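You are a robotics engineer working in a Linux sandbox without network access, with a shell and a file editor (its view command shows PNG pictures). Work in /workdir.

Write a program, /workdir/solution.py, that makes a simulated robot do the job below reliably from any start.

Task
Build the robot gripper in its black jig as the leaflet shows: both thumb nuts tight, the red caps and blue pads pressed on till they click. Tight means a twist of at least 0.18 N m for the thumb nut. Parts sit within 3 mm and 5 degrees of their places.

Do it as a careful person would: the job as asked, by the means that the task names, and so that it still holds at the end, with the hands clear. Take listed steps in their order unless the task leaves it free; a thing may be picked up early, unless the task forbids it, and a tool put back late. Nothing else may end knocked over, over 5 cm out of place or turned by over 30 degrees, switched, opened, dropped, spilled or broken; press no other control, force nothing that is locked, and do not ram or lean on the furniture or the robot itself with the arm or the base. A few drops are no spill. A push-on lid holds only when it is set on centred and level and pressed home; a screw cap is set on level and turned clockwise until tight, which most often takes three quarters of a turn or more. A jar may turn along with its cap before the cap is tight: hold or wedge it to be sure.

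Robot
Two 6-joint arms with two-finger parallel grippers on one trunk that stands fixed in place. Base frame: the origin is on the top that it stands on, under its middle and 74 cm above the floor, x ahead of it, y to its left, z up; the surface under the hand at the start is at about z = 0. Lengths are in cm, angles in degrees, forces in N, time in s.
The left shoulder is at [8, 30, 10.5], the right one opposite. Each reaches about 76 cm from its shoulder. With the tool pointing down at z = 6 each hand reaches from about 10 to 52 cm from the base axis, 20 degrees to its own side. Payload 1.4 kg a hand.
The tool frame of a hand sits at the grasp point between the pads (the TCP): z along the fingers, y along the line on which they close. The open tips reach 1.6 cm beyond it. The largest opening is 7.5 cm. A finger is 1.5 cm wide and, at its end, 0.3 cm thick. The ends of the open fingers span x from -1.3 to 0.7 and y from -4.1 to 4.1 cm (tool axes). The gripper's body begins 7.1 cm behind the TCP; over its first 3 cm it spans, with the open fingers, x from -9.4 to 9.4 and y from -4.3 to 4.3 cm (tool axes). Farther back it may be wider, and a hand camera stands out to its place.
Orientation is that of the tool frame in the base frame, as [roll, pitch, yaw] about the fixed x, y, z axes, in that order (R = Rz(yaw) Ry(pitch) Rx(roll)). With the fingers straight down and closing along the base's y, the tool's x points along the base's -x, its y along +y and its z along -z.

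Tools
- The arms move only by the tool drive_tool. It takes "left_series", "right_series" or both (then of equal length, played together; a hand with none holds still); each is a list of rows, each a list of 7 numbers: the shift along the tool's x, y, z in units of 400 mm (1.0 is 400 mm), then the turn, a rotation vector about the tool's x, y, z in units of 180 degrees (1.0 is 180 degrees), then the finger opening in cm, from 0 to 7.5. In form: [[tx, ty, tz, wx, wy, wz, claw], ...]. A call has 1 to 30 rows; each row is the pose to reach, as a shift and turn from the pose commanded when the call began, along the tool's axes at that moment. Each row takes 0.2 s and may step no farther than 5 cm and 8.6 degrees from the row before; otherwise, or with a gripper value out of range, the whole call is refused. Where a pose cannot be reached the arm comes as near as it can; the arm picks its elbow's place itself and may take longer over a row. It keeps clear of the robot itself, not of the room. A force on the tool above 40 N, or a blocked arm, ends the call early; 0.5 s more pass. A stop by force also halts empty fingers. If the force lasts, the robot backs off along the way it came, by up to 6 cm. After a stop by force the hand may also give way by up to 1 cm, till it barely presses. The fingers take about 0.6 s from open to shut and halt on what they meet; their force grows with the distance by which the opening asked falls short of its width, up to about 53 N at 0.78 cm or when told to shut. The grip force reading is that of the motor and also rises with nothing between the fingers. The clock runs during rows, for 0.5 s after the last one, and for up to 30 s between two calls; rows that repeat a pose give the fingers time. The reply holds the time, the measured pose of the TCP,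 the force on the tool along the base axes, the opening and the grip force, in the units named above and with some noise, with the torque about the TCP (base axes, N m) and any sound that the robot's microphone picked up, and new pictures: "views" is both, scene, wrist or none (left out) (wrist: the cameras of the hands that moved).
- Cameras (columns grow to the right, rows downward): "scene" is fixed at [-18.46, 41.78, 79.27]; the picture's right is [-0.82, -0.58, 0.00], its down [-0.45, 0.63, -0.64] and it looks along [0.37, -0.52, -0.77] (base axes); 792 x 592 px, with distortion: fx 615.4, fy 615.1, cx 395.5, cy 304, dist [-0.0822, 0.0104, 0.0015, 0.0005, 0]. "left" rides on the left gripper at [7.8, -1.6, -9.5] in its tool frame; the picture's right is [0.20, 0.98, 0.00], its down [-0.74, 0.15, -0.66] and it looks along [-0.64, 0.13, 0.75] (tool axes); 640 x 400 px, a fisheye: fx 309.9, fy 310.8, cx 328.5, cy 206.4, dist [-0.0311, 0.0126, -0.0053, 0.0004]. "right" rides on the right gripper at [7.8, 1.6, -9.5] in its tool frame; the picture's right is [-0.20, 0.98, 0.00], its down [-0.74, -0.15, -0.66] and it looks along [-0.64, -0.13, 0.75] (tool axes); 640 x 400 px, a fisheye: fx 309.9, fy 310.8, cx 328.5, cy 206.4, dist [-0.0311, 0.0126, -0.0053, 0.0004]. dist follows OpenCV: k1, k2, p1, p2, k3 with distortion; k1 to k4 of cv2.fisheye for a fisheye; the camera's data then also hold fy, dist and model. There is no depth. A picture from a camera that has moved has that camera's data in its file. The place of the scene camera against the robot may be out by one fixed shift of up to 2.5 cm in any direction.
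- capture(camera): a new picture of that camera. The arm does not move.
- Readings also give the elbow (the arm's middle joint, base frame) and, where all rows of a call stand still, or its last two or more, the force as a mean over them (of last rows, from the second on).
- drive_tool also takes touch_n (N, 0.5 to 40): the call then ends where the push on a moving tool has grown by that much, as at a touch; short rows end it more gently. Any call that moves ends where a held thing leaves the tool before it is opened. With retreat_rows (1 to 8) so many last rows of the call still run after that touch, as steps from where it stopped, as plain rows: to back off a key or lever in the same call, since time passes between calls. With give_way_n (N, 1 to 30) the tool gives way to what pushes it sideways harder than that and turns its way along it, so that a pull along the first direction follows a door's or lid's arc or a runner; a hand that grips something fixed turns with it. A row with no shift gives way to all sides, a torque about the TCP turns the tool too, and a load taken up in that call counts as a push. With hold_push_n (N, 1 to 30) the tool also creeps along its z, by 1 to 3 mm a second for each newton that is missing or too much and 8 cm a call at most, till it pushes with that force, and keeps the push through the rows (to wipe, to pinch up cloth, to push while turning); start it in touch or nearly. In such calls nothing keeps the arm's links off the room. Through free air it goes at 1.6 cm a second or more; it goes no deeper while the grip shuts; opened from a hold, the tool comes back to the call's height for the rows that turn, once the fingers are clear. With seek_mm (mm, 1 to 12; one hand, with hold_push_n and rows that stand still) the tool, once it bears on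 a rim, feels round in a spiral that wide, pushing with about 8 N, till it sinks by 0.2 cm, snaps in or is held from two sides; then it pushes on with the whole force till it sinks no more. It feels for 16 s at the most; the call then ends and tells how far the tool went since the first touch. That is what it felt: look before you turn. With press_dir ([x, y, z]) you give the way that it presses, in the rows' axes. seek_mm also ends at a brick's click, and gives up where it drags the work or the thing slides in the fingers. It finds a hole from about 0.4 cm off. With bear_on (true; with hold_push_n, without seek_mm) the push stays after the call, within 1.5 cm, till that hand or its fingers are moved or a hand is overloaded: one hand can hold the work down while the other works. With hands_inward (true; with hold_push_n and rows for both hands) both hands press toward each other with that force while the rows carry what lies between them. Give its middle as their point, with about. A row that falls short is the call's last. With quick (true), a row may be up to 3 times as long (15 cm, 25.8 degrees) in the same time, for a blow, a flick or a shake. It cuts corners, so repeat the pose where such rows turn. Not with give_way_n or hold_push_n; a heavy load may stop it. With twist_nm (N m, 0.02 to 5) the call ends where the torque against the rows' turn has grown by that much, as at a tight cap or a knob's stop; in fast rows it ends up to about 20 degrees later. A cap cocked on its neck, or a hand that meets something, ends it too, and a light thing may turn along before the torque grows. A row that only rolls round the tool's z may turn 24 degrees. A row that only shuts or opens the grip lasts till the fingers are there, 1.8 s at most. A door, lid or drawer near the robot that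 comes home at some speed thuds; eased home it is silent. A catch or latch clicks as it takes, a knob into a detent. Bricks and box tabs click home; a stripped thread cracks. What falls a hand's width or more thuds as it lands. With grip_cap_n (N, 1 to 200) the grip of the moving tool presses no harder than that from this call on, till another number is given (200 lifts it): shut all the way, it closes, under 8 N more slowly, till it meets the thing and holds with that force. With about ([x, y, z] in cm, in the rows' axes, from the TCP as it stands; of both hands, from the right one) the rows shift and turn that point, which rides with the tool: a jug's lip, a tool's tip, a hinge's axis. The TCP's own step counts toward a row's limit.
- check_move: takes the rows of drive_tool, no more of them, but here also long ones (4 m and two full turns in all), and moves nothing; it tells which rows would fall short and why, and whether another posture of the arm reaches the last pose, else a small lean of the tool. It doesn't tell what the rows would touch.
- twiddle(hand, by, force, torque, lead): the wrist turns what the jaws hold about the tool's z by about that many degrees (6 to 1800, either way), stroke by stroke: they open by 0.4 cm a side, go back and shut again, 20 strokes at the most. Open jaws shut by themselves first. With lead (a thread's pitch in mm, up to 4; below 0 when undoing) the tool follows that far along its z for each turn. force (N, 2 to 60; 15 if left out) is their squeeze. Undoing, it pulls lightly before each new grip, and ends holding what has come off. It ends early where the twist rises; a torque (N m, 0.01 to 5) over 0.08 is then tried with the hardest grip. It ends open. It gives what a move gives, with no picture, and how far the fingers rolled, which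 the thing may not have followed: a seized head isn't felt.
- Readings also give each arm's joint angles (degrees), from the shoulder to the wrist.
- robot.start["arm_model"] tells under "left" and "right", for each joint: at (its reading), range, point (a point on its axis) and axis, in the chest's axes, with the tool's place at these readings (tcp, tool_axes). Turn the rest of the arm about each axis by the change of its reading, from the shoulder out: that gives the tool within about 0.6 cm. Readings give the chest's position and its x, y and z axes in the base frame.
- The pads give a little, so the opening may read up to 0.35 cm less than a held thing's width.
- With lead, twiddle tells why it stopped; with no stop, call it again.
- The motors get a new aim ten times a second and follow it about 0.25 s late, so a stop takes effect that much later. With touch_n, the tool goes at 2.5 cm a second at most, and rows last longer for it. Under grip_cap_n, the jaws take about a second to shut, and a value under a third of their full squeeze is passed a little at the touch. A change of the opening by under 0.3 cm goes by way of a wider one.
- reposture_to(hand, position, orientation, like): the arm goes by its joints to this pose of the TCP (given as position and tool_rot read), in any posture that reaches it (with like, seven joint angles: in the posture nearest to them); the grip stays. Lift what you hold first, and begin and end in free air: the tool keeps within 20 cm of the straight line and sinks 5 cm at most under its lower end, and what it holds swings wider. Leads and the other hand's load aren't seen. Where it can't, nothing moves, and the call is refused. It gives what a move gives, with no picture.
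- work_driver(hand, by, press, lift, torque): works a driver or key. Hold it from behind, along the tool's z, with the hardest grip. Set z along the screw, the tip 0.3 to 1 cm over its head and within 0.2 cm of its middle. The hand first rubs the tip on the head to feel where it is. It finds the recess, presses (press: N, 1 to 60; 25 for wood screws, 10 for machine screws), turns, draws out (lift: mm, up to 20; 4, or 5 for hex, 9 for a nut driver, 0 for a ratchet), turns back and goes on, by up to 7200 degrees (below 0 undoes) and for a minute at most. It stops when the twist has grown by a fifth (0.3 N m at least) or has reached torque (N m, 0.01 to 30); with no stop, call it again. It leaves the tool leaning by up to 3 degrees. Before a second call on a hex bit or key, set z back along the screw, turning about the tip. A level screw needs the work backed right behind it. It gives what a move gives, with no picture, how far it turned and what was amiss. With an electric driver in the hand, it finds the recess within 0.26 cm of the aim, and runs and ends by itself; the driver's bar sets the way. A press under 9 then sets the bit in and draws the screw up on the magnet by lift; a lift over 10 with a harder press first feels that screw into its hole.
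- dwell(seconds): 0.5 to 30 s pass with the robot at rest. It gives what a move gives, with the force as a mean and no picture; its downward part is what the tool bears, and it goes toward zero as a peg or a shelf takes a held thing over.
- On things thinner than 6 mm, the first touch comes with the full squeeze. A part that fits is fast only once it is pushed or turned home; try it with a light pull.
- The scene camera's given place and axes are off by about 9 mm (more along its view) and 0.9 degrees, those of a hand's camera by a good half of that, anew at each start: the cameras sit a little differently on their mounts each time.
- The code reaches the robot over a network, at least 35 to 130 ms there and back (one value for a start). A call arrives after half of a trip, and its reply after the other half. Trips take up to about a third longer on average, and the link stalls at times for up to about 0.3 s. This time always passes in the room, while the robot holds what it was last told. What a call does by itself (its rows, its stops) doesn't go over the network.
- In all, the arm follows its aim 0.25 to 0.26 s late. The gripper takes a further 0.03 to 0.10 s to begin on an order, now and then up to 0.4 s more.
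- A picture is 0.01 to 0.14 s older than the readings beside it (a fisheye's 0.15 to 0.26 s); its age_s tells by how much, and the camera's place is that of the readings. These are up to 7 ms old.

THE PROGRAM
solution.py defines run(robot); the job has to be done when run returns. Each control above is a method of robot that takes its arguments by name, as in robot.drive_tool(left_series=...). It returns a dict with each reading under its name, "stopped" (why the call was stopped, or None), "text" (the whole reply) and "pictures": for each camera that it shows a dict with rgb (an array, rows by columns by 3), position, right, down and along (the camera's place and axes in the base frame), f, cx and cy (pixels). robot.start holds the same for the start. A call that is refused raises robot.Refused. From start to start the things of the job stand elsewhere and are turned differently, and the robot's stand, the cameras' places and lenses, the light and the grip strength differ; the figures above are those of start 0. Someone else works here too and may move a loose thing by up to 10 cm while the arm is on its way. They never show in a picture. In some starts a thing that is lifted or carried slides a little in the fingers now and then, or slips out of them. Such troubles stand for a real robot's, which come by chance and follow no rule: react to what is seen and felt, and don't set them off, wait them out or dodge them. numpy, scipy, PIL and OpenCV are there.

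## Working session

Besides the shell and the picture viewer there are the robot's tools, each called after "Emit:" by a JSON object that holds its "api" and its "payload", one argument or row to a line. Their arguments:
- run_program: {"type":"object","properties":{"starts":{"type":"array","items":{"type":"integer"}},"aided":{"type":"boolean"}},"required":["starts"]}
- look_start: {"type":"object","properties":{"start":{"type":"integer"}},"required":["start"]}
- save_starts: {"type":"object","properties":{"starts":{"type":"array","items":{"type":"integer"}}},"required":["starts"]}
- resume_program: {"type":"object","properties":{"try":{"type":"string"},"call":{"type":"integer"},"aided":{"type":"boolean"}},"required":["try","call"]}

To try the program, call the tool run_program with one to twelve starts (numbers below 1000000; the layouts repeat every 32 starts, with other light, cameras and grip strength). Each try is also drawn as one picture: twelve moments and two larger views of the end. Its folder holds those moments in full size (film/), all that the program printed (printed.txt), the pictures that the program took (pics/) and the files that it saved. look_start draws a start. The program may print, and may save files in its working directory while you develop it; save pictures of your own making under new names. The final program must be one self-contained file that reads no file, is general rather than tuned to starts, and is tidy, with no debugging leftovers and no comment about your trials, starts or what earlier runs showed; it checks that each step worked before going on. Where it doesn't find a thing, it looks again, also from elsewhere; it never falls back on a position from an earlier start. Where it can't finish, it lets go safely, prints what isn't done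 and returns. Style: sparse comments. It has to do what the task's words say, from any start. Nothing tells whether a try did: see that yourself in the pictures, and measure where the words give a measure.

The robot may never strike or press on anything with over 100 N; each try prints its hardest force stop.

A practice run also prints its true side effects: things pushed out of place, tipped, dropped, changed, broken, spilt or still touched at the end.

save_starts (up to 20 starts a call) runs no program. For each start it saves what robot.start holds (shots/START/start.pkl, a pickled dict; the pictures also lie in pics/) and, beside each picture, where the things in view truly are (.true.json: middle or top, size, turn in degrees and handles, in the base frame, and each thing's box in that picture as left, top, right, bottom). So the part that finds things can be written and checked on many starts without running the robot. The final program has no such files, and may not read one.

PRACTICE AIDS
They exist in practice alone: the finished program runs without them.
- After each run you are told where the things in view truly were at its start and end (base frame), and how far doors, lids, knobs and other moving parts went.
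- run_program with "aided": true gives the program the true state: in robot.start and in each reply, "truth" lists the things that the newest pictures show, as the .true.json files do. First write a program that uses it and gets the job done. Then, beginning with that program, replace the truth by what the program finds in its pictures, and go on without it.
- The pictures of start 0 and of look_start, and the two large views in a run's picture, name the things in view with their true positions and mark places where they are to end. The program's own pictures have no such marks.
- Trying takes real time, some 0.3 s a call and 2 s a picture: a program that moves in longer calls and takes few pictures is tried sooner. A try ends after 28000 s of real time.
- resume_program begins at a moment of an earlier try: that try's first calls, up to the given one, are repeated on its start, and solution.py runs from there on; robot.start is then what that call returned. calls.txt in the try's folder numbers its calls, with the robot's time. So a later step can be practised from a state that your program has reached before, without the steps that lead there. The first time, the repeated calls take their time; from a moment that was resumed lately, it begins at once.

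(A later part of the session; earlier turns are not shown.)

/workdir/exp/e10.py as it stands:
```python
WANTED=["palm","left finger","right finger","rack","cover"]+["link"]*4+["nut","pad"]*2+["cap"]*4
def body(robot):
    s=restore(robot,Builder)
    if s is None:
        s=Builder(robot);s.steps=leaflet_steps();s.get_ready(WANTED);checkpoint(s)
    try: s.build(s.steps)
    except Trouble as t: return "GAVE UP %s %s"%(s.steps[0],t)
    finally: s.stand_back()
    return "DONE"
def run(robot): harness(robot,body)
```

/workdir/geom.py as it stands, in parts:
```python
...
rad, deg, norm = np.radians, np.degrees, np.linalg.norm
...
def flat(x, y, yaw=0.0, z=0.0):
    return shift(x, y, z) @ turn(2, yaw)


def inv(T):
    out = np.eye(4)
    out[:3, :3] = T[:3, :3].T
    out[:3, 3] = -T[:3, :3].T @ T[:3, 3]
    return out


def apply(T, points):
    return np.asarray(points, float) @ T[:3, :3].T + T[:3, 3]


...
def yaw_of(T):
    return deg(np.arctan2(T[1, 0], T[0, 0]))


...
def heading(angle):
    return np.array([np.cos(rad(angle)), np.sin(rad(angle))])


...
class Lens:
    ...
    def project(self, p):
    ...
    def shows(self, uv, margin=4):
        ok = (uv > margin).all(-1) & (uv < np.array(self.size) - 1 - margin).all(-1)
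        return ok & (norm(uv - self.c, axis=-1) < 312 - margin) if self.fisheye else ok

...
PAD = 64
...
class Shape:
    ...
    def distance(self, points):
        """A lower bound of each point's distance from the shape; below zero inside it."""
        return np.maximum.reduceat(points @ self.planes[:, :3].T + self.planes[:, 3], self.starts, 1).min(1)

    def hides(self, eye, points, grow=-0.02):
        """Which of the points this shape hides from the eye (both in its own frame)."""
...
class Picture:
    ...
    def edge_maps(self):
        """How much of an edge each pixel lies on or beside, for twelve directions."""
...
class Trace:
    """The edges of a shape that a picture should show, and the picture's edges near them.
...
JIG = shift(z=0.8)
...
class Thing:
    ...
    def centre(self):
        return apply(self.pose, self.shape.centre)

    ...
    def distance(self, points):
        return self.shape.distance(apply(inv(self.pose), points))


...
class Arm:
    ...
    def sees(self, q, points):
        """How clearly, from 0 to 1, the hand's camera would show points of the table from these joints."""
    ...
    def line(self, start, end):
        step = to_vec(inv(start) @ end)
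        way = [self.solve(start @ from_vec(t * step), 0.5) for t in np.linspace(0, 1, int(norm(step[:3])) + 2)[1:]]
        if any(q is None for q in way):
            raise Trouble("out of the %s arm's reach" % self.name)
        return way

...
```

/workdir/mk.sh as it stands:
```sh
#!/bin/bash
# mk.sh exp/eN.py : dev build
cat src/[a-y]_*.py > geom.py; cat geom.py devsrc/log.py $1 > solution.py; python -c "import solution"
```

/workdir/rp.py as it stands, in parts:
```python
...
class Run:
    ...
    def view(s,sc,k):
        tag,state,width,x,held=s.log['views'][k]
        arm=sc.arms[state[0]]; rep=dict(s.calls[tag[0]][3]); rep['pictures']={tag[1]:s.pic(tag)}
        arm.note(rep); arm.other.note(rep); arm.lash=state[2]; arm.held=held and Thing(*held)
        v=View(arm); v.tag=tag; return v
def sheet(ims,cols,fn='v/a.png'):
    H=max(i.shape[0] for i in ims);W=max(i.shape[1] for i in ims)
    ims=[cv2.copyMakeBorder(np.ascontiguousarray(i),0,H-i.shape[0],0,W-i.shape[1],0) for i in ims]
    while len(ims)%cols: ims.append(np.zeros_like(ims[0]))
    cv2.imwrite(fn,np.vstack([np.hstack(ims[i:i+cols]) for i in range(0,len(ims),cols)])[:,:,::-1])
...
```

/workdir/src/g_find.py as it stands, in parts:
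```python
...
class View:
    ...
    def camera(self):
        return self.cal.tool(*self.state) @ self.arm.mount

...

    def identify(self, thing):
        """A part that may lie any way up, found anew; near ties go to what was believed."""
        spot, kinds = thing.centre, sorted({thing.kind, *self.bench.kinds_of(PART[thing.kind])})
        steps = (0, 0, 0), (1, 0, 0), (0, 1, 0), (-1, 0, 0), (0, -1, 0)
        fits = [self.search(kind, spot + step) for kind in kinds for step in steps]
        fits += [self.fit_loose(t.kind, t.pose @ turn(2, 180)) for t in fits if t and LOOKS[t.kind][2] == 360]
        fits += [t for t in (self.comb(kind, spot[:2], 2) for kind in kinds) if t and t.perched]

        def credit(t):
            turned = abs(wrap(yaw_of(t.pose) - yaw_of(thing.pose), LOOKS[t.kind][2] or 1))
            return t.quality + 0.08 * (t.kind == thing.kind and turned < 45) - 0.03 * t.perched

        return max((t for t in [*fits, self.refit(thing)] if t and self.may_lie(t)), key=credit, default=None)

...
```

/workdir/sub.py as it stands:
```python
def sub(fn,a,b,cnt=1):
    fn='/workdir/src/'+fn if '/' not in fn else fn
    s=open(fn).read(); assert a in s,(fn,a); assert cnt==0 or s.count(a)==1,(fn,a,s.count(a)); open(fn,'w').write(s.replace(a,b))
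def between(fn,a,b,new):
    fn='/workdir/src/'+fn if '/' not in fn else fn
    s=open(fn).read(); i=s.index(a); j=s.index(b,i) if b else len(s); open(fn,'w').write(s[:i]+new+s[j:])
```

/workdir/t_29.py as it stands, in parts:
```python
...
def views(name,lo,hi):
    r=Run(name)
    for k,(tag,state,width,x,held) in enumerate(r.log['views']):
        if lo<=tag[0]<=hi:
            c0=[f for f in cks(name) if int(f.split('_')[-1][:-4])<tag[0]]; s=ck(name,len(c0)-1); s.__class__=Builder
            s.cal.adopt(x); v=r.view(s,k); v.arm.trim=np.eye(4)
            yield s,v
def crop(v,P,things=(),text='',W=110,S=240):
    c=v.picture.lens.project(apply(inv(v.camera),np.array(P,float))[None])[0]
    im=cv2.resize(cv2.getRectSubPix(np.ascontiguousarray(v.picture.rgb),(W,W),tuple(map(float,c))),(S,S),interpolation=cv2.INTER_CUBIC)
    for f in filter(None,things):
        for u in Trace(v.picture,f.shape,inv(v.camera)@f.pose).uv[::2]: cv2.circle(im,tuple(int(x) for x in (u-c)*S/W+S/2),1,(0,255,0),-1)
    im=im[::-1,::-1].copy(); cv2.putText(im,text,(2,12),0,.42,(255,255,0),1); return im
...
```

```bash
cd /workdir && python - <<'E'
from sub import *
sub('g_find.py','''    def identify(self, thing):''','''    def stray_edges(self):
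        """The picture's edge maps without the edges of the jig and of the parts built so far."""
        maps, back, built = self.picture.edge_maps().copy(), inv(self.camera), self.bench.built
        for thing in (self.bench.jig, *built):
            blockers = self.blockers([t for t in built if t is not thing], -0.05)
            trace = Trace(self.picture, thing.shape, back @ thing.pose, blockers)
            for (uv, along, way), k in product(zip(trace.uv + PAD + 0.5, trace.along, trace.ways), (-1, 0, 1)):
                cv2.line(maps[(way + k) % 12], np.int32(uv - 2 * along), np.int32(uv + 2 * along), 0, 5)
        return maps

    def identify(self, thing):''')
open('src/g_find.py','a').write('''

class PinTally:
    """Adds up, view by view, the signs of a pin that lies on the jig or on the parts in it; one view is too few."""

    STEP, YAWS = 0.15, range(0, 180, 10)

    def __init__(self, bench):
        xs, ys = np.arange(-9.4, 9.4, self.STEP), np.arange(-10.6, 10.6, self.STEP)
        self.axes = np.stack(np.meshgrid(xs, ys, JIG[2, 3] + np.array([0.39, 1.77])), -1)
        self.things, self.cells = [bench.jig, *bench.built], self.axes.reshape(-1, 3)
        free, below = (np.min([t.distance(self.cells - (0, 0, z)) for t in self.things], 0) for z in (0, 0.55))
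        self.possible = (self.along(free > 0.2) > 0.95) & (below < 0).reshape(self.axes.shape[:3])
        self.signs, self.seen = np.zeros((2, *self.possible.shape))

    def along(self, values):
        """For each yaw, the mean of the cells' values over the length of a pin."""
        values = np.broadcast_to(values, (len(self.YAWS), len(self.cells))).reshape(-1, *self.axes.shape[:3])
        lines = [cv2.line(np.zeros((23, 23)), *(np.int32(11.5 + m * 10 * heading(yaw)) for m in (1, -1)), 1)
                 for yaw in self.YAWS]
        return np.array([cv2.filter2D(np.float32(v), -1, line / line.sum()) for v, line in zip(values, lines)])

    def add(self, view):
        back, lens, maps = inv(view.camera), view.picture.lens, view.stray_edges()
        points = apply(back, self.cells)
        uv, ranges = lens.project(points), norm(points, axis=1)
        seen = lens.shows(uv, 12) * np.clip(2 - ranges / 18, 0, 1)
        for shape, pose, margin in view.blockers(self.things, 0):
            i = np.flatnonzero(seen)
            seen[i] *= ~shape.hides(inv(pose)[:3, 3], apply(inv(pose), points[i]), margin)
        i, signs = np.flatnonzero(seen), np.zeros((len(self.YAWS), len(seen)))
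        for k, yaw in enumerate(self.YAWS):
            axis = back[:3, :2] @ heading(yaw)
            du, dv = (lens.project(points[i] + 0.1 * axis) - uv[i]).T
            ways, across = np.round(np.arctan2(du, -dv) * 12 / np.pi).astype(int) % 12, np.cross(points[i], axis)
            across *= RAD / norm(across, axis=1, keepdims=True)
            (u0, v0), (u1, v1) = (np.int32(lens.project(points[i] + m * across) + PAD + 1).T for m in (1, -1))
            signs[k, i] = np.sqrt(maps[ways, v0, u0] * maps[ways, v1, u1]) * seen[i]
        self.signs += self.along(signs)
        self.seen += self.along(seen)

    def best(self):
        scores = self.possible * self.signs / (self.seen + 0.7)
        k, *cell = np.unravel_index(scores.argmax(), scores.shape)
        x, y, z = self.axes[tuple(cell)]
        thing = Thing("lying pin", flat(x, y, self.YAWS[k], z - 0.39), scores.max())
        thing.perched = True
        return thing
RAD=0.36
''')
E
./mk.sh exp/e10.py; grep -n "DROP pin\|^pin\|^lying pin\|RESULT" runs/029_start{2,21,9,3}/dbg.txt | cut -c1-120; cat > t_42.py <<'E'
from t_29 import *
def tops(T,n=3):
    keep=T.possible.copy(); out=[]
    for _ in range(n):
        b=T.best(); out.append(b); T.possible&=(norm(T.axes[...,:2]-b.centre[:2],axis=-1)>1.8)
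    T.possible=keep; return out
def go(name,lo,hi,ims,n=3):
    T=None; vs=[]
    for s,v in views(name,lo,hi):
        if v.arm.held: continue
        t=time.time(); T=T or PinTally(s.bench); T.add(v); vs.append(v)
        print('  ',v.tag,['%.2f %s %d'%(b.quality,b.centre.round(1),yaw_of(b.pose)) for b in tops(T,2)],'%.1fs'%(time.time()-t))
    for b in tops(T,n):
        ok=sorted(vs,key=lambda v:-v.arm.sees(v.state[1],np.array([b.centre+(0,0,3)]))[0]+norm(v.camera[:3,3]-b.centre)/100)
        for v in ok[:2]: ims.append(crop(v,b.centre,[b],'%s %d %.2f'%(name[9:],v.tag[0],b.quality),S=170))
if __name__=='__main__':
    ims=[]
    for a in sys.argv[1:]:
        n,lo,hi=a.split(':'); print(n); go(n,int(lo),int(hi),ims)
    sheet(ims,6)
E
python t_42.py 033_start345:223:231
```

```text
runs/029_start2/dbg.txt:15:pin right p0 r0 s0 w0.8 [12.  3.] seen 0.65 0.77 pin 0.72 width 0.65
runs/029_start2/dbg.txt:16:  DROP pin [ 10.03   2.15   7.22   0.1    0.23 172.13] 216
runs/029_start2/dbg.txt:18:pin right p0 r0 s0 w0.8 [12.  5.] TROUBLE the pin is not where it was
runs/029_start2/dbg.txt:19:pin right p0 r0 s0 w0.8 [16.  3.] seen 0.64 0.76 pin 0.63 width 0.66 held 0.64 0.53 [-0.02 -0
runs/029_start2/dbg.txt:20:pin right p0 r0 s0 w0.8 [19.  3.] seen 0.60 0.79 pin 0.67 width 0.66 held 0.59 0.45 [-0.05 -0
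runs/029_start2/dbg.txt:21:pin right p0 r0 s0 w0.8 [23.  3.] seen 0.52 0.79 pin 0.66 width 0.66 held 0.53 0.64 [-0.   -0
runs/029_start2/dbg.txt:22:lying pin right p8 r10 s33 w0.8 [ 8. -7.] TROUBLE the lying pin is not where it was
runs/029_start2/dbg.txt:23:lying pin right p0 r0 s0 w0.8 [ 1. -2.] TROUBLE the lying pin is not where it was
runs/029_start2/dbg.txt:24:lying pin right p-15 r0 s0 w0.8 [ 17. -21.] TROUBLE the lying pin is not where it was
runs/029_start2/dbg.txt:25:lying pin right p0 r10 s33 w0.8 [9. 4.] TROUBLE the lying pin is not where it was
runs/029_start2/dbg.txt:26:lying pin right p45 r0 s0 w0.8 [-56. -10.] seen 0.43 0.53 TROUBLE the lying pin lies otherwis
runs/029_start2/dbg.txt:27:lying pin right p45 r0 s0 w0.8 [-58. -10.]
runs/029_start2/dbg.txt:29:lying pin right p45 r0 s0 w0.8 [-58. -10.]
runs/029_start2/dbg.txt:31:lying pin left p0 r0 s0 w0.8 [-58. -10.] seen 0.57 0.65 TROUBLE the lying pin lies otherwise 
runs/029_start2/dbg.txt:32:lying pin left p0 r0 s0 w0.8 [-56. -10.] seen 0.40 0.48 TROUBLE the lying pin lies otherwise 
runs/029_start2/dbg.txt:33:lying pin left p0 r0 s0 w0.8 [-58.  -9.] seen 0.50 0.58 TROUBLE the lying pin lies otherwise 
runs/029_start2/dbg.txt:34:lying pin left p0 r0 s0 w0.8 [-56. -10.] seen 0.42 0.51 TROUBLE the lying pin lies otherwise 
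runs/029_start2/dbg.txt:35:lying pin left p0 r0 s0 w0.8 [-58.  -9.] seen 0.47 0.55 TROUBLE the lying pin lies otherwise 
runs/029_start2/dbg.txt:36:lying pin left p0 r0 s0 w0.8 [-56. -10.] TROUBLE the lying pin is not where it was
runs/029_start2/dbg.txt:37:lying pin right p45 r10 s33 w0.8 [ 8. -6.] seen 0.33 0.55 perched [ 2.87 -1.55  0.81 -0.02 -0
runs/029_start2/dbg.txt:38:RESULT GAVE UP ('pin', 3) the lying pin lies otherwise than was thought
runs/029_start21/dbg.txt:15:pin right p0 r0 s0 w0.8 [25.  5.] seen 0.50 0.81 pin 0.73 width 0.66 held 0.67 0.62 [-0.1  -
runs/029_start21/dbg.txt:16:pin right p0 r0 s0 w0.8 [22.  7.] seen 0.57 0.77 pin 0.74 width 0.66 held 0.71 0.72 [-0.06 -
runs/029_start21/dbg.txt:17:pin right p0 r0 s0 w0.8 [19.  8.] seen 0.56 0.78 pin 0.75 width 0.66 held 0.61 0.61 [-0.1   
runs/029_start21/dbg.txt:18:pin right p0 r0 s0 w0.8 [15. 10.] seen 0.65 0.74 pin 0.77 width 0.65
runs/029_start21/dbg.txt:19:  DROP pin [  7.99   1.11   7.04   0.6   -0.58 133.62] 266
runs/029_start21/dbg.txt:21:lying pin right p0 r0 s0 w0.8 [15.  5.] seen 0.50 0.59 touch -0.06 width 0.66
runs/029_start21/dbg.txt:23:lying pin right p45 r0 s0 w0.8 [34.  9.] seen 0.52 0.61 touch -0.02 width 0.66
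runs/029_start21/dbg.txt:25:lying pin right p45 r0 s0 w0.8 [36.  5.] seen 0.49 0.61 touch 0.05 width 0.66
runs/029_start21/dbg.txt:27:pin right p0 r0 s0 w0.8 [40.  6.] seen 0.54 0.63 width 0.64 held 0.69 0.78 [-0.06 -0.06  0.0
runs/029_start21/dbg.txt:57:RESULT GAVE UP ('pad', 1) the lying pad cannot be reached
runs/029_start9/dbg.txt:10:pin right p0 r0 s0 w0.8 [20.  1.] seen 0.62 0.78 pin 0.71 width 0.66 held 0.83 0.78 [-0.06 -0
runs/029_start9/dbg.txt:11:pin right p0 r0 s0 w0.8 [23.  1.] seen 0.61 0.75 pin 0.72 width 0.66 held 0.57 0.52 [-0.03 -0
runs/029_start9/dbg.txt:12:pin right p0 r0 s0 w0.8 [27.  1.] seen 0.60 0.74 pin 0.73 width 0.64 held 0.65 0.56 [-0.01 -0
runs/029_start9/dbg.txt:13:pin right p0 r0 s0 w0.8 [31.  2.] seen 0.57 0.75 pin 0.72 width 0.64
runs/029_start9/dbg.txt:14:  DROP pin [ 0.53 -4.03  7.51  0.71 -0.12 64.5 ] 254
runs/029_start9/dbg.txt:16:lying pin right p22 r0 s0 w0.8 [ 6. 17.] TROUBLE the lying pin is not where it was
runs/029_start9/dbg.txt:17:lying pin right p0 r0 s0 w0.8 [ 1. -1.] TROUBLE the lying pin is not where it was TROUBLE the
runs/029_start9/dbg.txt:18:lying pin left p-22 r0 s-33 w0.8 [ -5. -29.] seen 0.57 0.65 TROUBLE the lying pin lies otherw
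runs/029_start9/dbg.txt:19:lying pin right p-22 r10 s-33 w0.8 [ -6. -29.] seen 0.61 0.69 TROUBLE the lying pin lies othe
runs/029_start9/dbg.txt:20:lying pin right p15 r-10 s0 w0.8 [-6. 16.] TROUBLE the lying pin is not where it was
runs/029_start9/dbg.txt:21:lying pin right p0 r-10 s0 w0.8 [ -3. -10.] TROUBLE the lying pin is not where it was
runs/029_start9/dbg.txt:22:lying pin left p0 r10 s0 w0.8 [  2. -10.] TROUBLE the lying pin is not where it was
runs/029_start9/dbg.txt:23:RESULT GAVE UP ('pin', 3) the lying pin is not where it was
runs/029_start3/dbg.txt:10:pin right p0 r0 s0 w0.8 [20.  5.] seen 0.58 0.77 pin 0.66 width 0.66
runs/029_start3/dbg.txt:11:  DROP pin [ 11.32  -2.95   7.57   1.1   -0.19 111.87] 145
runs/029_start3/dbg.txt:13:lying pin right p45 r0 s0 w0.8 [12. -4.] seen 0.58 0.71 touch -0.05 width 0.66
runs/029_start3/dbg.txt:15:pin right p0 r0 s0 w0.8 [16. -9.] seen 0.57 0.67 width 0.62 held 0.75 0.76 [-0.01 -0.02  0.37
runs/029_start3/dbg.txt:16:pin right p0 r0 s0 w0.8 [24.  6.] seen 0.66 0.75 pin 0.75 width 0.66 held 0.76 0.57 [-0.14 -0
runs/029_start3/dbg.txt:17:pin right p0 r0 s0 w0.8 [17.  4.] seen 0.61 0.78 pin 0.75 width 0.62 held 0.65 0.40 [ 0.   -0
runs/029_start3/dbg.txt:18:pin right p15 r0 s0 w0.8 [14.  3.] seen 0.64 0.73 pin 0.69 width 0.66 held 0.82 0.82 [-0.11 -
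runs/029_start3/dbg.txt:45:RESULT DONE
033_start345
   (223, 'right') ['0.27 [ 4.7 -6.5  2.6] 90', '0.16 [-9.2  7.4  1.2] 90'] 0.8s
   (224, 'right') ['0.32 [ 4.7 -7.3  2.6] 90', '0.19 [ 4.9 -5.5  2.6] 90'] 0.4s
   (225, 'right') ['0.35 [ 4.7 -7.3  2.6] 90', '0.19 [ 4.6 -5.5  2.6] 90'] 0.6s
   (226, 'right') ['0.38 [ 4.7 -7.3  2.6] 90', '0.20 [ 4.6 -5.5  2.6] 90'] 0.6s
   (227, 'right') ['0.41 [ 4.7 -7.3  2.6] 90', '0.22 [ 4.4 -5.5  2.6] 100'] 0.6s
   (228, 'right') ['0.41 [ 4.7 -7.3  2.6] 90', '0.23 [ 4.4 -5.5  2.6] 100'] 0.5s
   (230, 'right') ['0.42 [ 4.7 -7.3  2.6] 90', '0.24 [ 4.6 -5.5  2.6] 90'] 0.5s
   (231, 'right') ['0.42 [ 4.7 -7.3  2.6] 90', '0.24 [ 4.6 -5.5  2.6] 90'] 0.3s
```

```bash
cd /workdir && ls && wc -l src/* && diff -r src src_bak12 | head -150
```

```text
ba.py
cal1.py
calls.py
dev.py
devsrc
dry.py
exp
fake.py
final.py
final_a.py
final_b.py
geom.py
geom_old.py
jigba.py
jigba2.py
jigba3.py
jigfit.pkl
jigobs.pkl
jigposes.pkl
jigs.pkl
kinfit.py
kinfit2.py
look.py
m_grip.py
m_jig.py
m_parts.py
mk.sh
mkfinal.sh
mm.py
mont.py
pics
prep.py
resume.txt
rp.py
runs
sf.py
shorts.pkl
shots
solution.py
src
src_bak1
src_bak10
src_bak11
src_bak12
src_bak2
src_bak3
src_bak4
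src_bak5
src_bak6
src_bak7
src_bak8
src_bak9
start0
sub.py
summ.py
t1.py
t_13.py
t_29.py
t_29b.py
t_29c.py
t_30.py
t_31.py
t_32.py
t_33.py
t_34.py
t_35.py
t_36.py
t_37.py
t_38.py
t_39.py
t_40.py
t_41.py
t_42.py
t_cls.py
t_comb.py
t_comb2.py
t_det.py
t_dev.py
t_dim.py
t_fake.py
t_far.py
t_fp.py
t_held.py
t_id.py
t_jig.py
t_l10.py
t_land.py
t_land2.py
t_lean.py
t_none.py
t_oor.py
t_oor2.py
t_orc.py
t_orc2.py
t_orc3.py
t_per.py
t_per2.py
t_per3.py
t_pin.py
t_plan.py
t_push.py
t_rough.py
t_route.py
t_s28.py
t_seat.py
t_see.py
t_sight.py
t_sph.py
t_stop.py
t_tip.py
t_tr.py
t_under.py
t_why.py
v
views.pkl
     5 src/0_head.txt
   123 src/a_geom.py
    63 src/b_cam.py
   253 src/c_edges.py
   131 src/d_models.py
   119 src/e_calib.py
   359 src/f_arms.py
   382 src/g_find.py
   149 src/h_scout.py
   159 src/i_grasp.py
   332 src/j_handle.py
   276 src/k_build.py
    11 src/z_run.py
  2362 total
diff -r src/g_find.py src_bak12/g_find.py
248,257d247
<     def stray_edges(self):
<         """The picture's edge maps without the edges of the jig and of the parts built so far."""
<         maps, back, built = self.picture.edge_maps().copy(), inv(self.camera), self.bench.built
<         for thing in (self.bench.jig, *built):
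<             blockers = self.blockers([t for t in built if t is not thing], -0.05)
<             trace = Trace(self.picture, thing.shape, back @ thing.pose, blockers)
<             for (uv, along, way), k in product(zip(trace.uv + PAD + 0.5, trace.along, trace.ways), (-1, 0, 1)):
<                 cv2.line(maps[(way + k) % 12], np.int32(uv - 2 * along), np.int32(uv + 2 * along), 0, 5)
<         return maps
< 
334,382d323
< 
< 
< class PinTally:
<     """Adds up, view by view, the signs of a pin that lies on the jig or on the parts in it; one view is too few."""
< 
<     STEP, YAWS = 0.15, range(0, 180, 10)
< 
<     def __init__(self, bench):
<         xs, ys = np.arange(-9.4, 9.4, self.STEP), np.arange(-10.6, 10.6, self.STEP)
<         self.axes = np.stack(np.meshgrid(xs, ys, JIG[2, 3] + np.array([0.39, 1.77])), -1)
<         self.things, self.cells = [bench.jig, *bench.built], self.axes.reshape(-1, 3)
<         free, below = (np.min([t.distance(self.cells - (0, 0, z)) for t in self.things], 0) for z in (0, 0.55))
<         self.possible = (self.along(free > 0.2) > 0.95) & (below < 0).reshape(self.axes.shape[:3])
<         self.signs, self.seen = np.zeros((2, *self.possible.shape))
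< 
<     def along(self, values):
<         """For each yaw, the mean of the cells' values over the length of a pin."""
<         values = np.broadcast_to(values, (len(self.YAWS), len(self.cells))).reshape(-1, *self.axes.shape[:3])
<         lines = [cv2.line(np.zeros((23, 23)), *(np.int32(11.5 + m * 10 * heading(yaw)) for m in (1, -1)), 1)
<                  for yaw in self.YAWS]
<         return np.array([cv2.filter2D(np.float32(v), -1, line / line.sum()) for v, line in zip(values, lines)])
< 
<     def add(self, view):
<         back, lens, maps = inv(view.camera), view.picture.lens, view.stray_edges()
<         points = apply(back, self.cells)
<         uv, ranges = lens.project(points), norm(points, axis=1)
<         seen = lens.shows(uv, 12) * np.clip(2 - ranges / 18, 0, 1)
<         for shape, pose, margin in view.blockers(self.things, 0):
<             i = np.flatnonzero(seen)
<             seen[i] *= ~shape.hides(inv(pose)[:3, 3], apply(inv(pose), points[i]), margin)
<         i, signs = np.flatnonzero(seen), np.zeros((len(self.YAWS), len(seen)))
<         for k, yaw in enumerate(self.YAWS):
<             axis = back[:3, :2] @ heading(yaw)
<             du, dv = (lens.project(points[i] + 0.1 * axis) - uv[i]).T
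<             ways, across = np.round(np.arctan2(du, -dv) * 12 / np.pi).astype(int) % 12, np.cross(points[i], axis)
<             across *= RAD / norm(across, axis=1, keepdims=True)
<             (u0, v0), (u1, v1) = (np.int32(lens.project(points[i] + m * across) + PAD + 1).T for m in (1, -1))
<             signs[k, i] = np.sqrt(maps[ways, v0, u0] * maps[ways, v1, u1]) * seen[i]
<         self.signs += self.along(signs)
<         self.seen += self.along(seen)
< 
<     def best(self):
<         scores = self.possible * self.signs / (self.seen + 0.7)
<         k, *cell = np.unravel_index(scores.argmax(), scores.shape)
<         x, y, z = self.axes[tuple(cell)]
<         thing = Thing("lying pin", flat(x, y, self.YAWS[k], z - 0.39), scores.max())
<         thing.perched = True
<         return thing
< RAD=0.36
```

```bash
cd /workdir && cat mkfinal.sh mk.sh && ls runs | tail -40
```

```text
#!/bin/bash
# the tidy single file
cat src/0_head.txt src/[a-z]_*.py | grep -v '#DBG$' > ${1:-solution.py}; python -c "import ast,sys;ast.parse(open('${1:-solution.py}').read())"
#!/bin/bash
# mk.sh exp/eN.py : dev build
cat src/[a-y]_*.py > geom.py; cat geom.py devsrc/log.py $1 > solution.py; python -c "import solution"
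031_start331
032_start332
032_start333
032_start334
032_start335
032_start336
032_start337
032_start338
032_start339
032_start340
032_start341
032_start342
032_start343
033_start344
033_start345
033_start346
033_start347
033_start348
033_start349
033_start350
033_start351
033_start359
033_start365
033_start374
033_start406
034_start416
034_start417
034_start418
034_start419
034_start420
034_start421
034_start422
034_start423
034_start424
034_start425
034_start426
034_start427
035_start426
035_start458
035_start490
```

```bash
cd /workdir && cat src_bak12/0_head.txt src_bak12/a_geom.py src_bak12/b_cam.py src_bak12/c_edges.py | cut -c1-170
```

```text
"""Builds the gripper kit in its jig, in the leaflet's order.

Parts are found by fitting their outlines to the hand cameras' pictures. The arms are calibrated on
the jig, and every pick and every insertion is aimed anew from a close look.
"""
from contextlib import suppress
from functools import lru_cache
from itertools import product

import cv2
import numpy as np
from scipy import ndimage
from scipy.spatial import ConvexHull
from scipy.spatial.distance import cdist
from scipy.spatial.transform import Rotation

rad, deg, norm = np.radians, np.degrees, np.linalg.norm


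# ---------------------------------------------------------------- poses (cm, degrees)

def shift(x=0.0, y=0.0, z=0.0):
    T = np.eye(4)
    T[:3, 3] = x, y, z
    return T


def turn(axis, angle):
    c, s = np.cos(rad(angle)), np.sin(rad(angle))
    i, j = (axis + 1) % 3, (axis + 2) % 3
    T = np.eye(4)
    T[i, i], T[i, j], T[j, i], T[j, j] = c, -s, s, c
    return T


def flat(x, y, yaw=0.0, z=0.0):
    return shift(x, y, z) @ turn(2, yaw)


def inv(T):
    out = np.eye(4)
    out[:3, :3] = T[:3, :3].T
    out[:3, 3] = -T[:3, :3].T @ T[:3, 3]
    return out


def apply(T, points):
    return np.asarray(points, float) @ T[:3, :3].T + T[:3, 3]


def from_vec(v):
    T = np.eye(4)
    T[:3, :3] = cv2.Rodrigues(rad(np.asarray(v[3:6], float)))[0]
    T[:3, 3] = v[:3]
    return T


def to_vec(T):
    return np.r_[T[:3, 3], Rotation.from_matrix(T[:3, :3]).as_rotvec(degrees=True)]


def yaw_of(T):
    return deg(np.arctan2(T[1, 0], T[0, 0]))


def tilt_of(T):
    return deg(np.arccos(min(1.0, abs(T[2, 2]))))


def wrap(angle, period=360.0):
    return (angle + period / 2) % period - period / 2


def heading(angle):
    return np.array([np.cos(rad(angle)), np.sin(rad(angle))])


DOWN = turn(1, 180)


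def tool_pose(p, yaw, pitch=0.0, roll=0.0):
    """Fingers down; the camera looks towards `yaw`, and `pitch` swings the fingers that way."""
    return shift(*p) @ turn(2, yaw) @ turn(0, roll) @ turn(1, -pitch) @ DOWN


# ---------------------------------------------------------------- arm kinematics

UPPER, FORE, WRIST, HAND = 26.4, (24.5, 6.0), 7.4, (4.4, 0.0, 16.63)


class Chain:
    """One arm's links. Joints: azimuth, shoulder, elbow, wrist pitch, wrist lean, roll."""

    def __init__(self, side):
        self.base = np.array([6.0, 30.0 * side, 10.5])
        swing = sorted((148.0 * side, -173.0 * side))
        self.low = np.array([swing[0], -88, 2, -88, -88, -118.0])
        self.high = np.array([swing[1], 118, 175, 88, 88, 118.0])

    def frames(self, q):
        f1 = shift(*self.base) @ turn(2, q[0])
        f2 = f1 @ shift(2) @ turn(1, q[1])
        f3 = f2 @ shift(z=UPPER) @ turn(1, q[2] - 90)
        f4 = f3 @ shift(FORE[0], 0, FORE[1]) @ turn(1, q[3] - 90)
        f5 = f4 @ shift(z=-WRIST) @ turn(0, q[4])
        f6 = f5 @ turn(2, q[5])
        return np.array([f1, f2, f3, f4, f5, f6, f6 @ DOWN @ shift(*HAND)])

    def fk(self, q):
        return self.frames(q)[-1]

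    def ik(self, T):
        p = T[:3, 3] - T[:3, :3] @ HAND - self.base
        azimuth = deg(np.arctan2(p[1], p[0]))
        R = turn(2, -azimuth) @ T @ DOWN
        pitch = np.arctan2(R[0, 2], R[2, 2])
        lean, roll = -np.arcsin(np.clip(R[1, 2], -1, 1)), np.arctan2(R[1, 0], R[1, 1])
        r, z = np.hypot(p[0], p[1]) - 2 + WRIST * np.sin(pitch), p[2] + WRIST * np.cos(pitch)
        fore, d = np.hypot(*FORE), np.hypot(r, z)
        if not 5 < d < UPPER + fore:
            return None
        shoulder = np.arctan2(r, z) - np.arccos((UPPER ** 2 + d * d - fore ** 2) / (2 * UPPER * d))
        elbow = np.pi - np.arccos((UPPER ** 2 + fore ** 2 - d * d) / (2 * UPPER * fore)) + np.arctan2(FORE[1], FORE[0])
        return np.r_[azimuth, deg([shoulder, elbow, pitch + np.pi - shoulder - elbow, lean, roll])]

    def slack(self, q):
        """Degrees left to the nearest joint limit or to a stretched elbow."""
        return -90.0 if q is None else min((q - self.low).min(), (self.high - q).min(), q[2] - 26)


# ---------------------------------------------------------------- cameras

class Lens:
    def __init__(self, picture):
        self.f = np.array([picture["f"], picture["fy"]])
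        self.c = np.array([picture["cx"], picture["cy"]])
        self.k = np.asarray(picture["dist"], float)
        self.fisheye = picture["model"] == "fisheye"
        self.size = picture["rgb"].shape[1::-1]

    def project(self, p):
        x, y, z = p[..., 0], p[..., 1], p[..., 2]
        k = self.k
        if self.fisheye:
            r = np.hypot(x, y) + 1e-9
            t = np.minimum(np.arctan2(r, z), 1.6)
            s = t * t
            g = t * (1 + s * (k[0] + s * (k[1] + s * (k[2] + s * k[3])))) / r
            return np.stack([x * g, y * g], -1) * self.f + self.c
        z = np.maximum(z, 1e-3)
        x, y = x / z, y / z
        s = np.minimum(x * x + y * y, 1.5)
        g = 1 + s * (k[0] + s * (k[1] + s * k[4]))
        return np.stack([x * g + 2 * k[2] * x * y + k[3] * (s + 2 * x * x),
                         y * g + 2 * k[3] * x * y + k[2] * (s + 2 * y * y)], -1) * self.f + self.c

    def shows(self, uv, margin=4):
        ok = (uv > margin).all(-1) & (uv < np.array(self.size) - 1 - margin).all(-1)
        return ok & (norm(uv - self.c, axis=-1) < 312 - margin) if self.fisheye else ok

    def rays(self, pixels):
        pixels = np.asarray(pixels, float)
        K = np.array([[self.f[0], 0, self.c[0]], [0, self.f[1], self.c[1]], [0, 0, 1]])
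        undo = cv2.fisheye.undistortPoints if self.fisheye else cv2.undistortPoints
        xy = undo(pixels.reshape(-1, 1, 2), K, self.k).reshape(pixels.shape)
        d = np.concatenate([xy, np.ones_like(xy[..., :1])], -1)
        return d / norm(d, axis=-1, keepdims=True)


def camera_pose(position, right, along):
    T = shift(*position)
    T[:3, :3] = Rotation.from_matrix(np.array([right, np.cross(along, right), along], float).T).as_matrix()
    return T


def camera_mount(side):
    return camera_pose((7.8, -1.6 * side, -9.4), (0.2028 * side, 0.9792, 0), (-0.6433, 0.1333 * side, 0.7539))


def read_pose(reply, hand):
    T = shift(*reply[hand + "_position"])
    T[:3, :3] = Rotation.from_euler("xyz", reply[hand + "_tool_rot"], degrees=True).as_matrix()
    return T


def sample(image, pixels):
    p = pixels.reshape(-1, 2).astype(np.float32)
    n = len(p)
    p = np.vstack([p, np.zeros((-n % 512, 2), np.float32)]).reshape(-1, 512, 2)
    out = cv2.remap(image, p, None, cv2.INTER_LINEAR, borderMode=cv2.BORDER_REPLICATE)
    return out.reshape(-1, *image.shape[2:])[:n].reshape(pixels.shape[:-1] + image.shape[2:])


# ---------------------------------------------------------------- shapes and their outlines

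PAD = 64
ANY, DARK, BRIGHT, LINE = 0, 1, -1, 2   # what lies inside an edge; LINE is a thin bright mark


def arc(centre, r, a0=0.0, a1=360.0, n=20):
    return np.asarray(centre) + r * heading(np.linspace(a0, a1, n, endpoint=a1 - a0 < 360)).T


def rounded(x0, x1, y0, y1, r):
    corners = (x1 - r, y1 - r), (x0 + r, y1 - r), (x0 + r, y0 + r), (x1 - r, y0 + r)
    return np.vstack([arc(c, r, 90 * i, 90 * i + 90, 5 if r else 1) for i, c in enumerate(corners)])


def stadium(a, b, r):
    way = deg(np.arctan2(b[1] - a[1], b[0] - a[0]))
    return np.vstack([arc(b, r, way - 90, way + 90, 11), arc(a, r, way + 90, way + 270, 11)])


def lifted(outline, z):
    return np.c_[outline, np.full(len(outline), float(z))]


class Shape:
    """Convex solids and surface marks, with points sampled along their edges."""

    def __init__(self, step=0.2):
        self.step = step
        self.solids, self.corners, self.rows = [], [], []

    def edge(self, a, b, na, nb, kind, crease):
        length = norm(b - a)
        n = max(1, int(length / self.step + 0.37))
        for t in (np.arange(n) + 0.5) / n:
            self.rows.append([*(a + t * (b - a)), *((b - a) / length), *na, *nb,
                              kind, crease, length / n / 0.2, len(self.solids)])

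    def hull(self, points, kind=ANY, crease=True, drawn=True):
        hull = ConvexHull(points)
        p, normals = hull.points, hull.equations[:, :3]
        edges = {}
        for i, face in enumerate(hull.simplices):
            for k, j in enumerate(hull.neighbors[i]):
                if i < j and normals[i] @ normals[j] < 0.9999:
                    edges[tuple(sorted(np.delete(face, k)))] = normals[i], normals[j]
        for (a, b), (na, nb) in sorted(edges.items()) if drawn else ():
            self.edge(p[a], p[b], na, nb, kind, crease and na @ nb < 0.5)
        self.solids.append(np.unique(hull.equations.round(5), axis=0))
        self.corners.append(p[hull.vertices])
        return self

    def prism(self, outline, z0, z1, **how):
        return self.hull(np.vstack([lifted(outline, z0), lifted(outline, z1)]), **how)

    def post(self, centre, r, z0, z1, taper=0.0, **how):
        rings = [lifted(arc(centre, r), z0), lifted(arc(centre, r), z1 - taper)]
        return self.hull(np.vstack(rings + [lifted(arc(centre, r - taper), z1)] * (taper > 0)), **how)

    def mark(self, outline, z, kind=ANY, closed=True, plane=np.eye(4)):
        p, up = apply(plane, lifted(outline, z)), plane[:3, 2]
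        for a, b in zip(p, np.roll(p, -1, 0)) if closed else zip(p, p[1:]):
            self.edge(a, b, np.cross(b - a, up) / norm(b - a), up, kind, 2)
        return self

    def done(self):
        r = np.array(self.rows).reshape(-1, 16)
        keep = np.ones(len(r), bool)
        for i, planes in enumerate(self.solids):
            for a, b in ((r[:, 6:9], r[:, 9:12]), (r[:, 9:12], r[:, 6:9])):
                inside = ((r[:, :3] + 0.06 * a - 0.03 * b) @ planes[:, :3].T + planes[:, 3] < 0).all(1)
                keep &= ~inside | (r[:, 15] == i) | (r[:, 13] == 2)
        r = r[keep]
        self.p, self.t, self.na, self.nb = r[:, :3], r[:, 3:6], r[:, 6:9], r[:, 9:12]
        self.kind, self.crease, self.weight = r[:, 12], r[:, 13], r[:, 14]
        self.planes = np.vstack(self.solids)
        self.starts = np.cumsum([0] + [len(s) for s in self.solids[:-1]])
        self.points = np.vstack(self.corners)
        self.centre = (self.points.min(0) + self.points.max(0)) / 2
        self.radius = norm(self.points - self.centre, axis=1).max()
        self.small = self.radius < 3
        return self

    def posed(self, T):
        s, R = Shape(self.step), T[:3, :3]
        s.rows = [[*apply(T, r[:3]), *R @ r[3:6], *R @ r[6:9], *R @ r[9:12], *r[12:]] for r in self.rows]
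        s.solids, s.corners = [planes @ inv(T) for planes in self.solids], [apply(T, c) for c in self.corners]
        return s.done()

    def distance(self, points):
        """A lower bound of each point's distance from the shape; below zero inside it."""
        return np.maximum.reduceat(points @ self.planes[:, :3].T + self.planes[:, 3], self.starts, 1).min(1)

    def hides(self, eye, points, grow=-0.02):
        """Which of the points this shape hides from the eye (both in its own frame)."""
        at_eye = self.planes[:, :3] @ eye + self.planes[:, 3] - grow
        at_point = points @ self.planes[:, :3].T + self.planes[:, 3] - grow
        cross = at_eye / (at_eye - at_point + 1e-12)
        enter = np.where(at_eye > 0, np.where(at_point > 0, 2.0, cross), 0.0)
        leave = np.where((at_eye <= 0) & (at_point > 0), cross, 1.0)
        return (np.maximum.reduceat(enter, self.starts, 1) < np.minimum.reduceat(leave, self.starts, 1)).any(1)


class Picture:
    def __init__(self, picture):
        self.rgb = picture["rgb"]
        self.lens = Lens(picture)
        self.given = camera_pose(picture["position"], picture["right"], picture["along"])
        mix = np.array([[0.33, 0.45, 0.22], [0.9, -0.9, 0.0], [0.45, 0.45, -0.9]], np.float32)
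        self.colour = cv2.transform(cv2.GaussianBlur(self.rgb.astype(np.float32), (0, 0), 0.6), mix)
        self.maps = None

    def edge_maps(self):
        """How much of an edge each pixel lies on or beside, for twelve directions."""
        if self.maps is None:
            scale = np.sqrt(self.colour[..., :1] / 100 + 0.2) * 8
            gx, gy = (cv2.Sobel(self.colour, -1, *d) / scale for d in ((1, 0), (0, 1)))
            xx, xy, yy = (cv2.GaussianBlur((a * b).sum(2), (0, 0), 0.8) for a, b in ((gx, gx), (gx, gy), (gy, gy)))
            strength = np.maximum(((xx - yy) ** 2 + 4 * xy ** 2) ** 0.25 - 1.5, 0)
            strength /= strength + 4
            double = np.arctan2(2 * xy, xx - yy)
            self.maps = np.zeros((12, strength.shape[0] + 2 * PAD, strength.shape[1] + 2 * PAD), np.float32)
            for k in range(12):
                m = strength * np.maximum(np.cos(double - np.float32(k * np.pi / 6)), 0) ** 2
                self.maps[k, PAD:-PAD, PAD:-PAD] = cv2.GaussianBlur(cv2.dilate(m, np.ones((2, 2))), (0, 0), 1.0)
        return self.maps


class Trace:
    """The edges of a shape that a picture should show, and the picture's edges near them.

    `pose` and the poses of the `blockers` (shape, pose, margin) are in the camera's frame.
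    """

    def __init__(self, picture, shape, pose, blockers=(), every=1):
        self.picture = picture
        eye = inv(pose)[:3, 3]
        sight = eye - shape.p
        fa, fb = (shape.na * sight).sum(1), (shape.nb * sight).sum(1)
        rim = (fa * fb < 0) & (shape.crease < 2)
        drawn = rim | (shape.crease == 1) & (fa > 0) & (fb > 0) | (shape.crease == 2) & (fb > 0)
        i = np.flatnonzero(drawn)[::every]
        self.whole = shape.weight[i].sum()
        i = i[picture.lens.shows(picture.lens.project(apply(pose, shape.p[i])))]
        i = i[~shape.hides(eye, shape.p[i])]
        for other, place, margin in blockers:
            back = inv(place)
            i = i[~other.hides(back[:3, 3], apply(back @ pose, shape.p[i]), margin)]
        self.index, self.p, self.weight, self.rim = i, shape.p[i], shape.weight[i], rim[i]
        mark = shape.crease[i] == 2
        self.kind = np.where(self.rim | mark, shape.kind[i], ANY)
        self.uv = self.pixels(pose)
        along = picture.lens.project(apply(pose, self.p + 0.01 * shape.t[i])) - self.uv
        self.along = along / (norm(along, axis=1, keepdims=True) + 1e-9)
        self.normal = self.along[:, ::-1] * (1, -1)
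        out = shape.na[i] + shape.nb[i] * ~mark[:, None]
        out = picture.lens.project(apply(pose, self.p + 0.01 * out)) - self.uv
        self.normal *= np.where((out * self.normal).sum(1) < 0, -1, 1)[:, None]
        self.ways = np.round(np.arctan2(self.normal[:, 1], self.normal[:, 0]) * 12 / np.pi).astype(int) % 12
        self.weight = self.weight * np.clip(norm(along, axis=1) * 100 * norm(sight[i], axis=1)
                                            / picture.lens.f[0], 0, 1)

    def pixels(self, pose):
        return self.picture.lens.project(apply(pose, self.p))

    def slide(self, reach):
        """The shift in the picture that lays the outline best on edges, and its score."""
        maps = self.picture.edge_maps()
        total = np.zeros((2 * reach + 1, 2 * reach + 1), np.float32)
        for k, (u, v), w in zip(self.ways, np.round(self.uv + 0.5).astype(int) + PAD, self.weight.astype(np.float32)):
            total += w * maps[k, v - reach:v + reach + 1, u - reach:u + reach + 1]
        v, u = np.unravel_index(total.argmax(), total.shape)
        return np.array([u - reach, v - reach], float), total[v, u] / (self.weight.sum() + 1)

    def scores(self, uv):
        """How well the outline lies on edges for each set of pixels."""
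        u, v = np.moveaxis(np.clip(np.round(uv + 0.5), -PAD, self.picture.lens.size).astype(int) + PAD, -1, 0)
        return self.picture.edge_maps()[self.ways, v, u] @ self.weight / (self.weight.sum() + 1)

    def profile(self, reach):
        """Edge strength at whole pixels along each normal."""
        s = np.arange(-reach - 2, reach + 3)
        at = self.uv[:, None] + s[:, None] * self.normal[:, None]
        c = sum(sample(self.picture.colour, at + k * self.along[:, None]) for k in (-1.2, 0, 1.2)) / 3
        slope = (c[:, 3:-1] - c[:, 1:-3]) / 2
        light = c[..., 0]
        ridge = light[:, 2:-2] - np.maximum(light[:, :-4], light[:, 4:]) / 2 - (light[:, :-4] + light[:, 4:]) / 4
        kind = self.kind[:, None]
        strength = np.where(kind == ANY, norm(slope, axis=2), np.where(kind == LINE, ridge, slope[..., 0] * kind))
        return strength, np.sqrt(light[:, 2:-2] / 100 + 0.2)

    def search(self, reach):
        strength, scale = self.profile(reach + 1)
        a, b, c = strength[:, :-2], strength[:, 1:-1], strength[:, 2:]
        peak = np.where((b > a) & (b >= c), b / scale[:, 1:-1], 0)
        place = np.arange(-reach, reach + 1) + 0.5 * (a - c) / np.minimum(a - 2 * b + c, -1e-6)
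        best = np.argsort(-peak, axis=1)[:, :4]
        self.offsets = np.clip(np.take_along_axis(place, best, 1), -reach - 1, reach + 1)
        peak = np.maximum(np.take_along_axis(peak, best, 1) - 1.5, 0)
        self.strengths = peak / (peak + 5) * np.sqrt(peak / (peak[:, :1] + 1e-6))
        return self

    def moved(self, pose):
        return ((self.pixels(pose) - self.uv) * self.normal).sum(1)

    def match(self, moved, spread):
        """Each point's distance to its likely edge, and how likely that edge is."""
        gap = self.offsets - moved[:, None]
        like = self.strengths * np.exp(-0.5 * (gap / spread) ** 2)
        total = like.sum(1)
        return (like * gap).sum(1) / (total + 1e-9), total / (total + 0.15)

    def support(self, pose):
        """The share of the outline in view that lies on an edge of the picture."""
        return float(self.weight @ self.match(self.moved(pose), 0.8)[1] / (self.weight.sum() + 1e-9))


class Fit:
    """A shape's pose in a camera's frame, refined on the picture's edges.

    `prior` and `info` are inverse covariances of a small move in the shape's own frame.
    """

    def __init__(self, picture, shape, pose, prior, blockers=(), reaches=(6, 3), mean=None):
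        mean = pose if mean is None else mean
        steps = np.diag([0.01, 0.01, 0.01, 0.1, 0.1, 0.1])
        self.info, self.support, self.seen, self.pose = np.zeros((6, 6)), 0.0, 0.0, pose
        for reach in reaches:
            trace = Trace(picture, shape, pose, blockers)
            self.whole = trace.whole + 1e-9
            if len(trace.p) < 6:
                return
            trace.search(reach)
            J = np.stack([trace.moved(pose @ from_vec(d)) / d.sum() for d in steps], 1)
            for spread in np.geomspace(reach / 2, max(0.7, reach / 6), 6):
                gap, trust = trace.match(trace.moved(pose), spread)
                w = trace.weight * trust * 0.5 / max(1.0, spread)
                self.info = J.T @ (J * w[:, None])
                pull = J.T @ (w * gap) - prior @ to_vec(inv(mean) @ pose)
                pose = pose @ from_vec(np.linalg.solve(self.info + prior, pull))
        self.pose, self.support, self.seen = pose, trace.support(pose), trace.weight.sum()


def sure(*sigmas):
    return np.diag(1 / np.square(np.array(sigmas, float)))


def panned(picture, pose, uv, step):
    """The pose after a turn about the camera that moves pixel uv by step."""
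    a, b = picture.lens.rays([uv, uv + step])
    return from_vec(np.r_[0, 0, 0, deg(np.cross(a, b))]) @ pose
```

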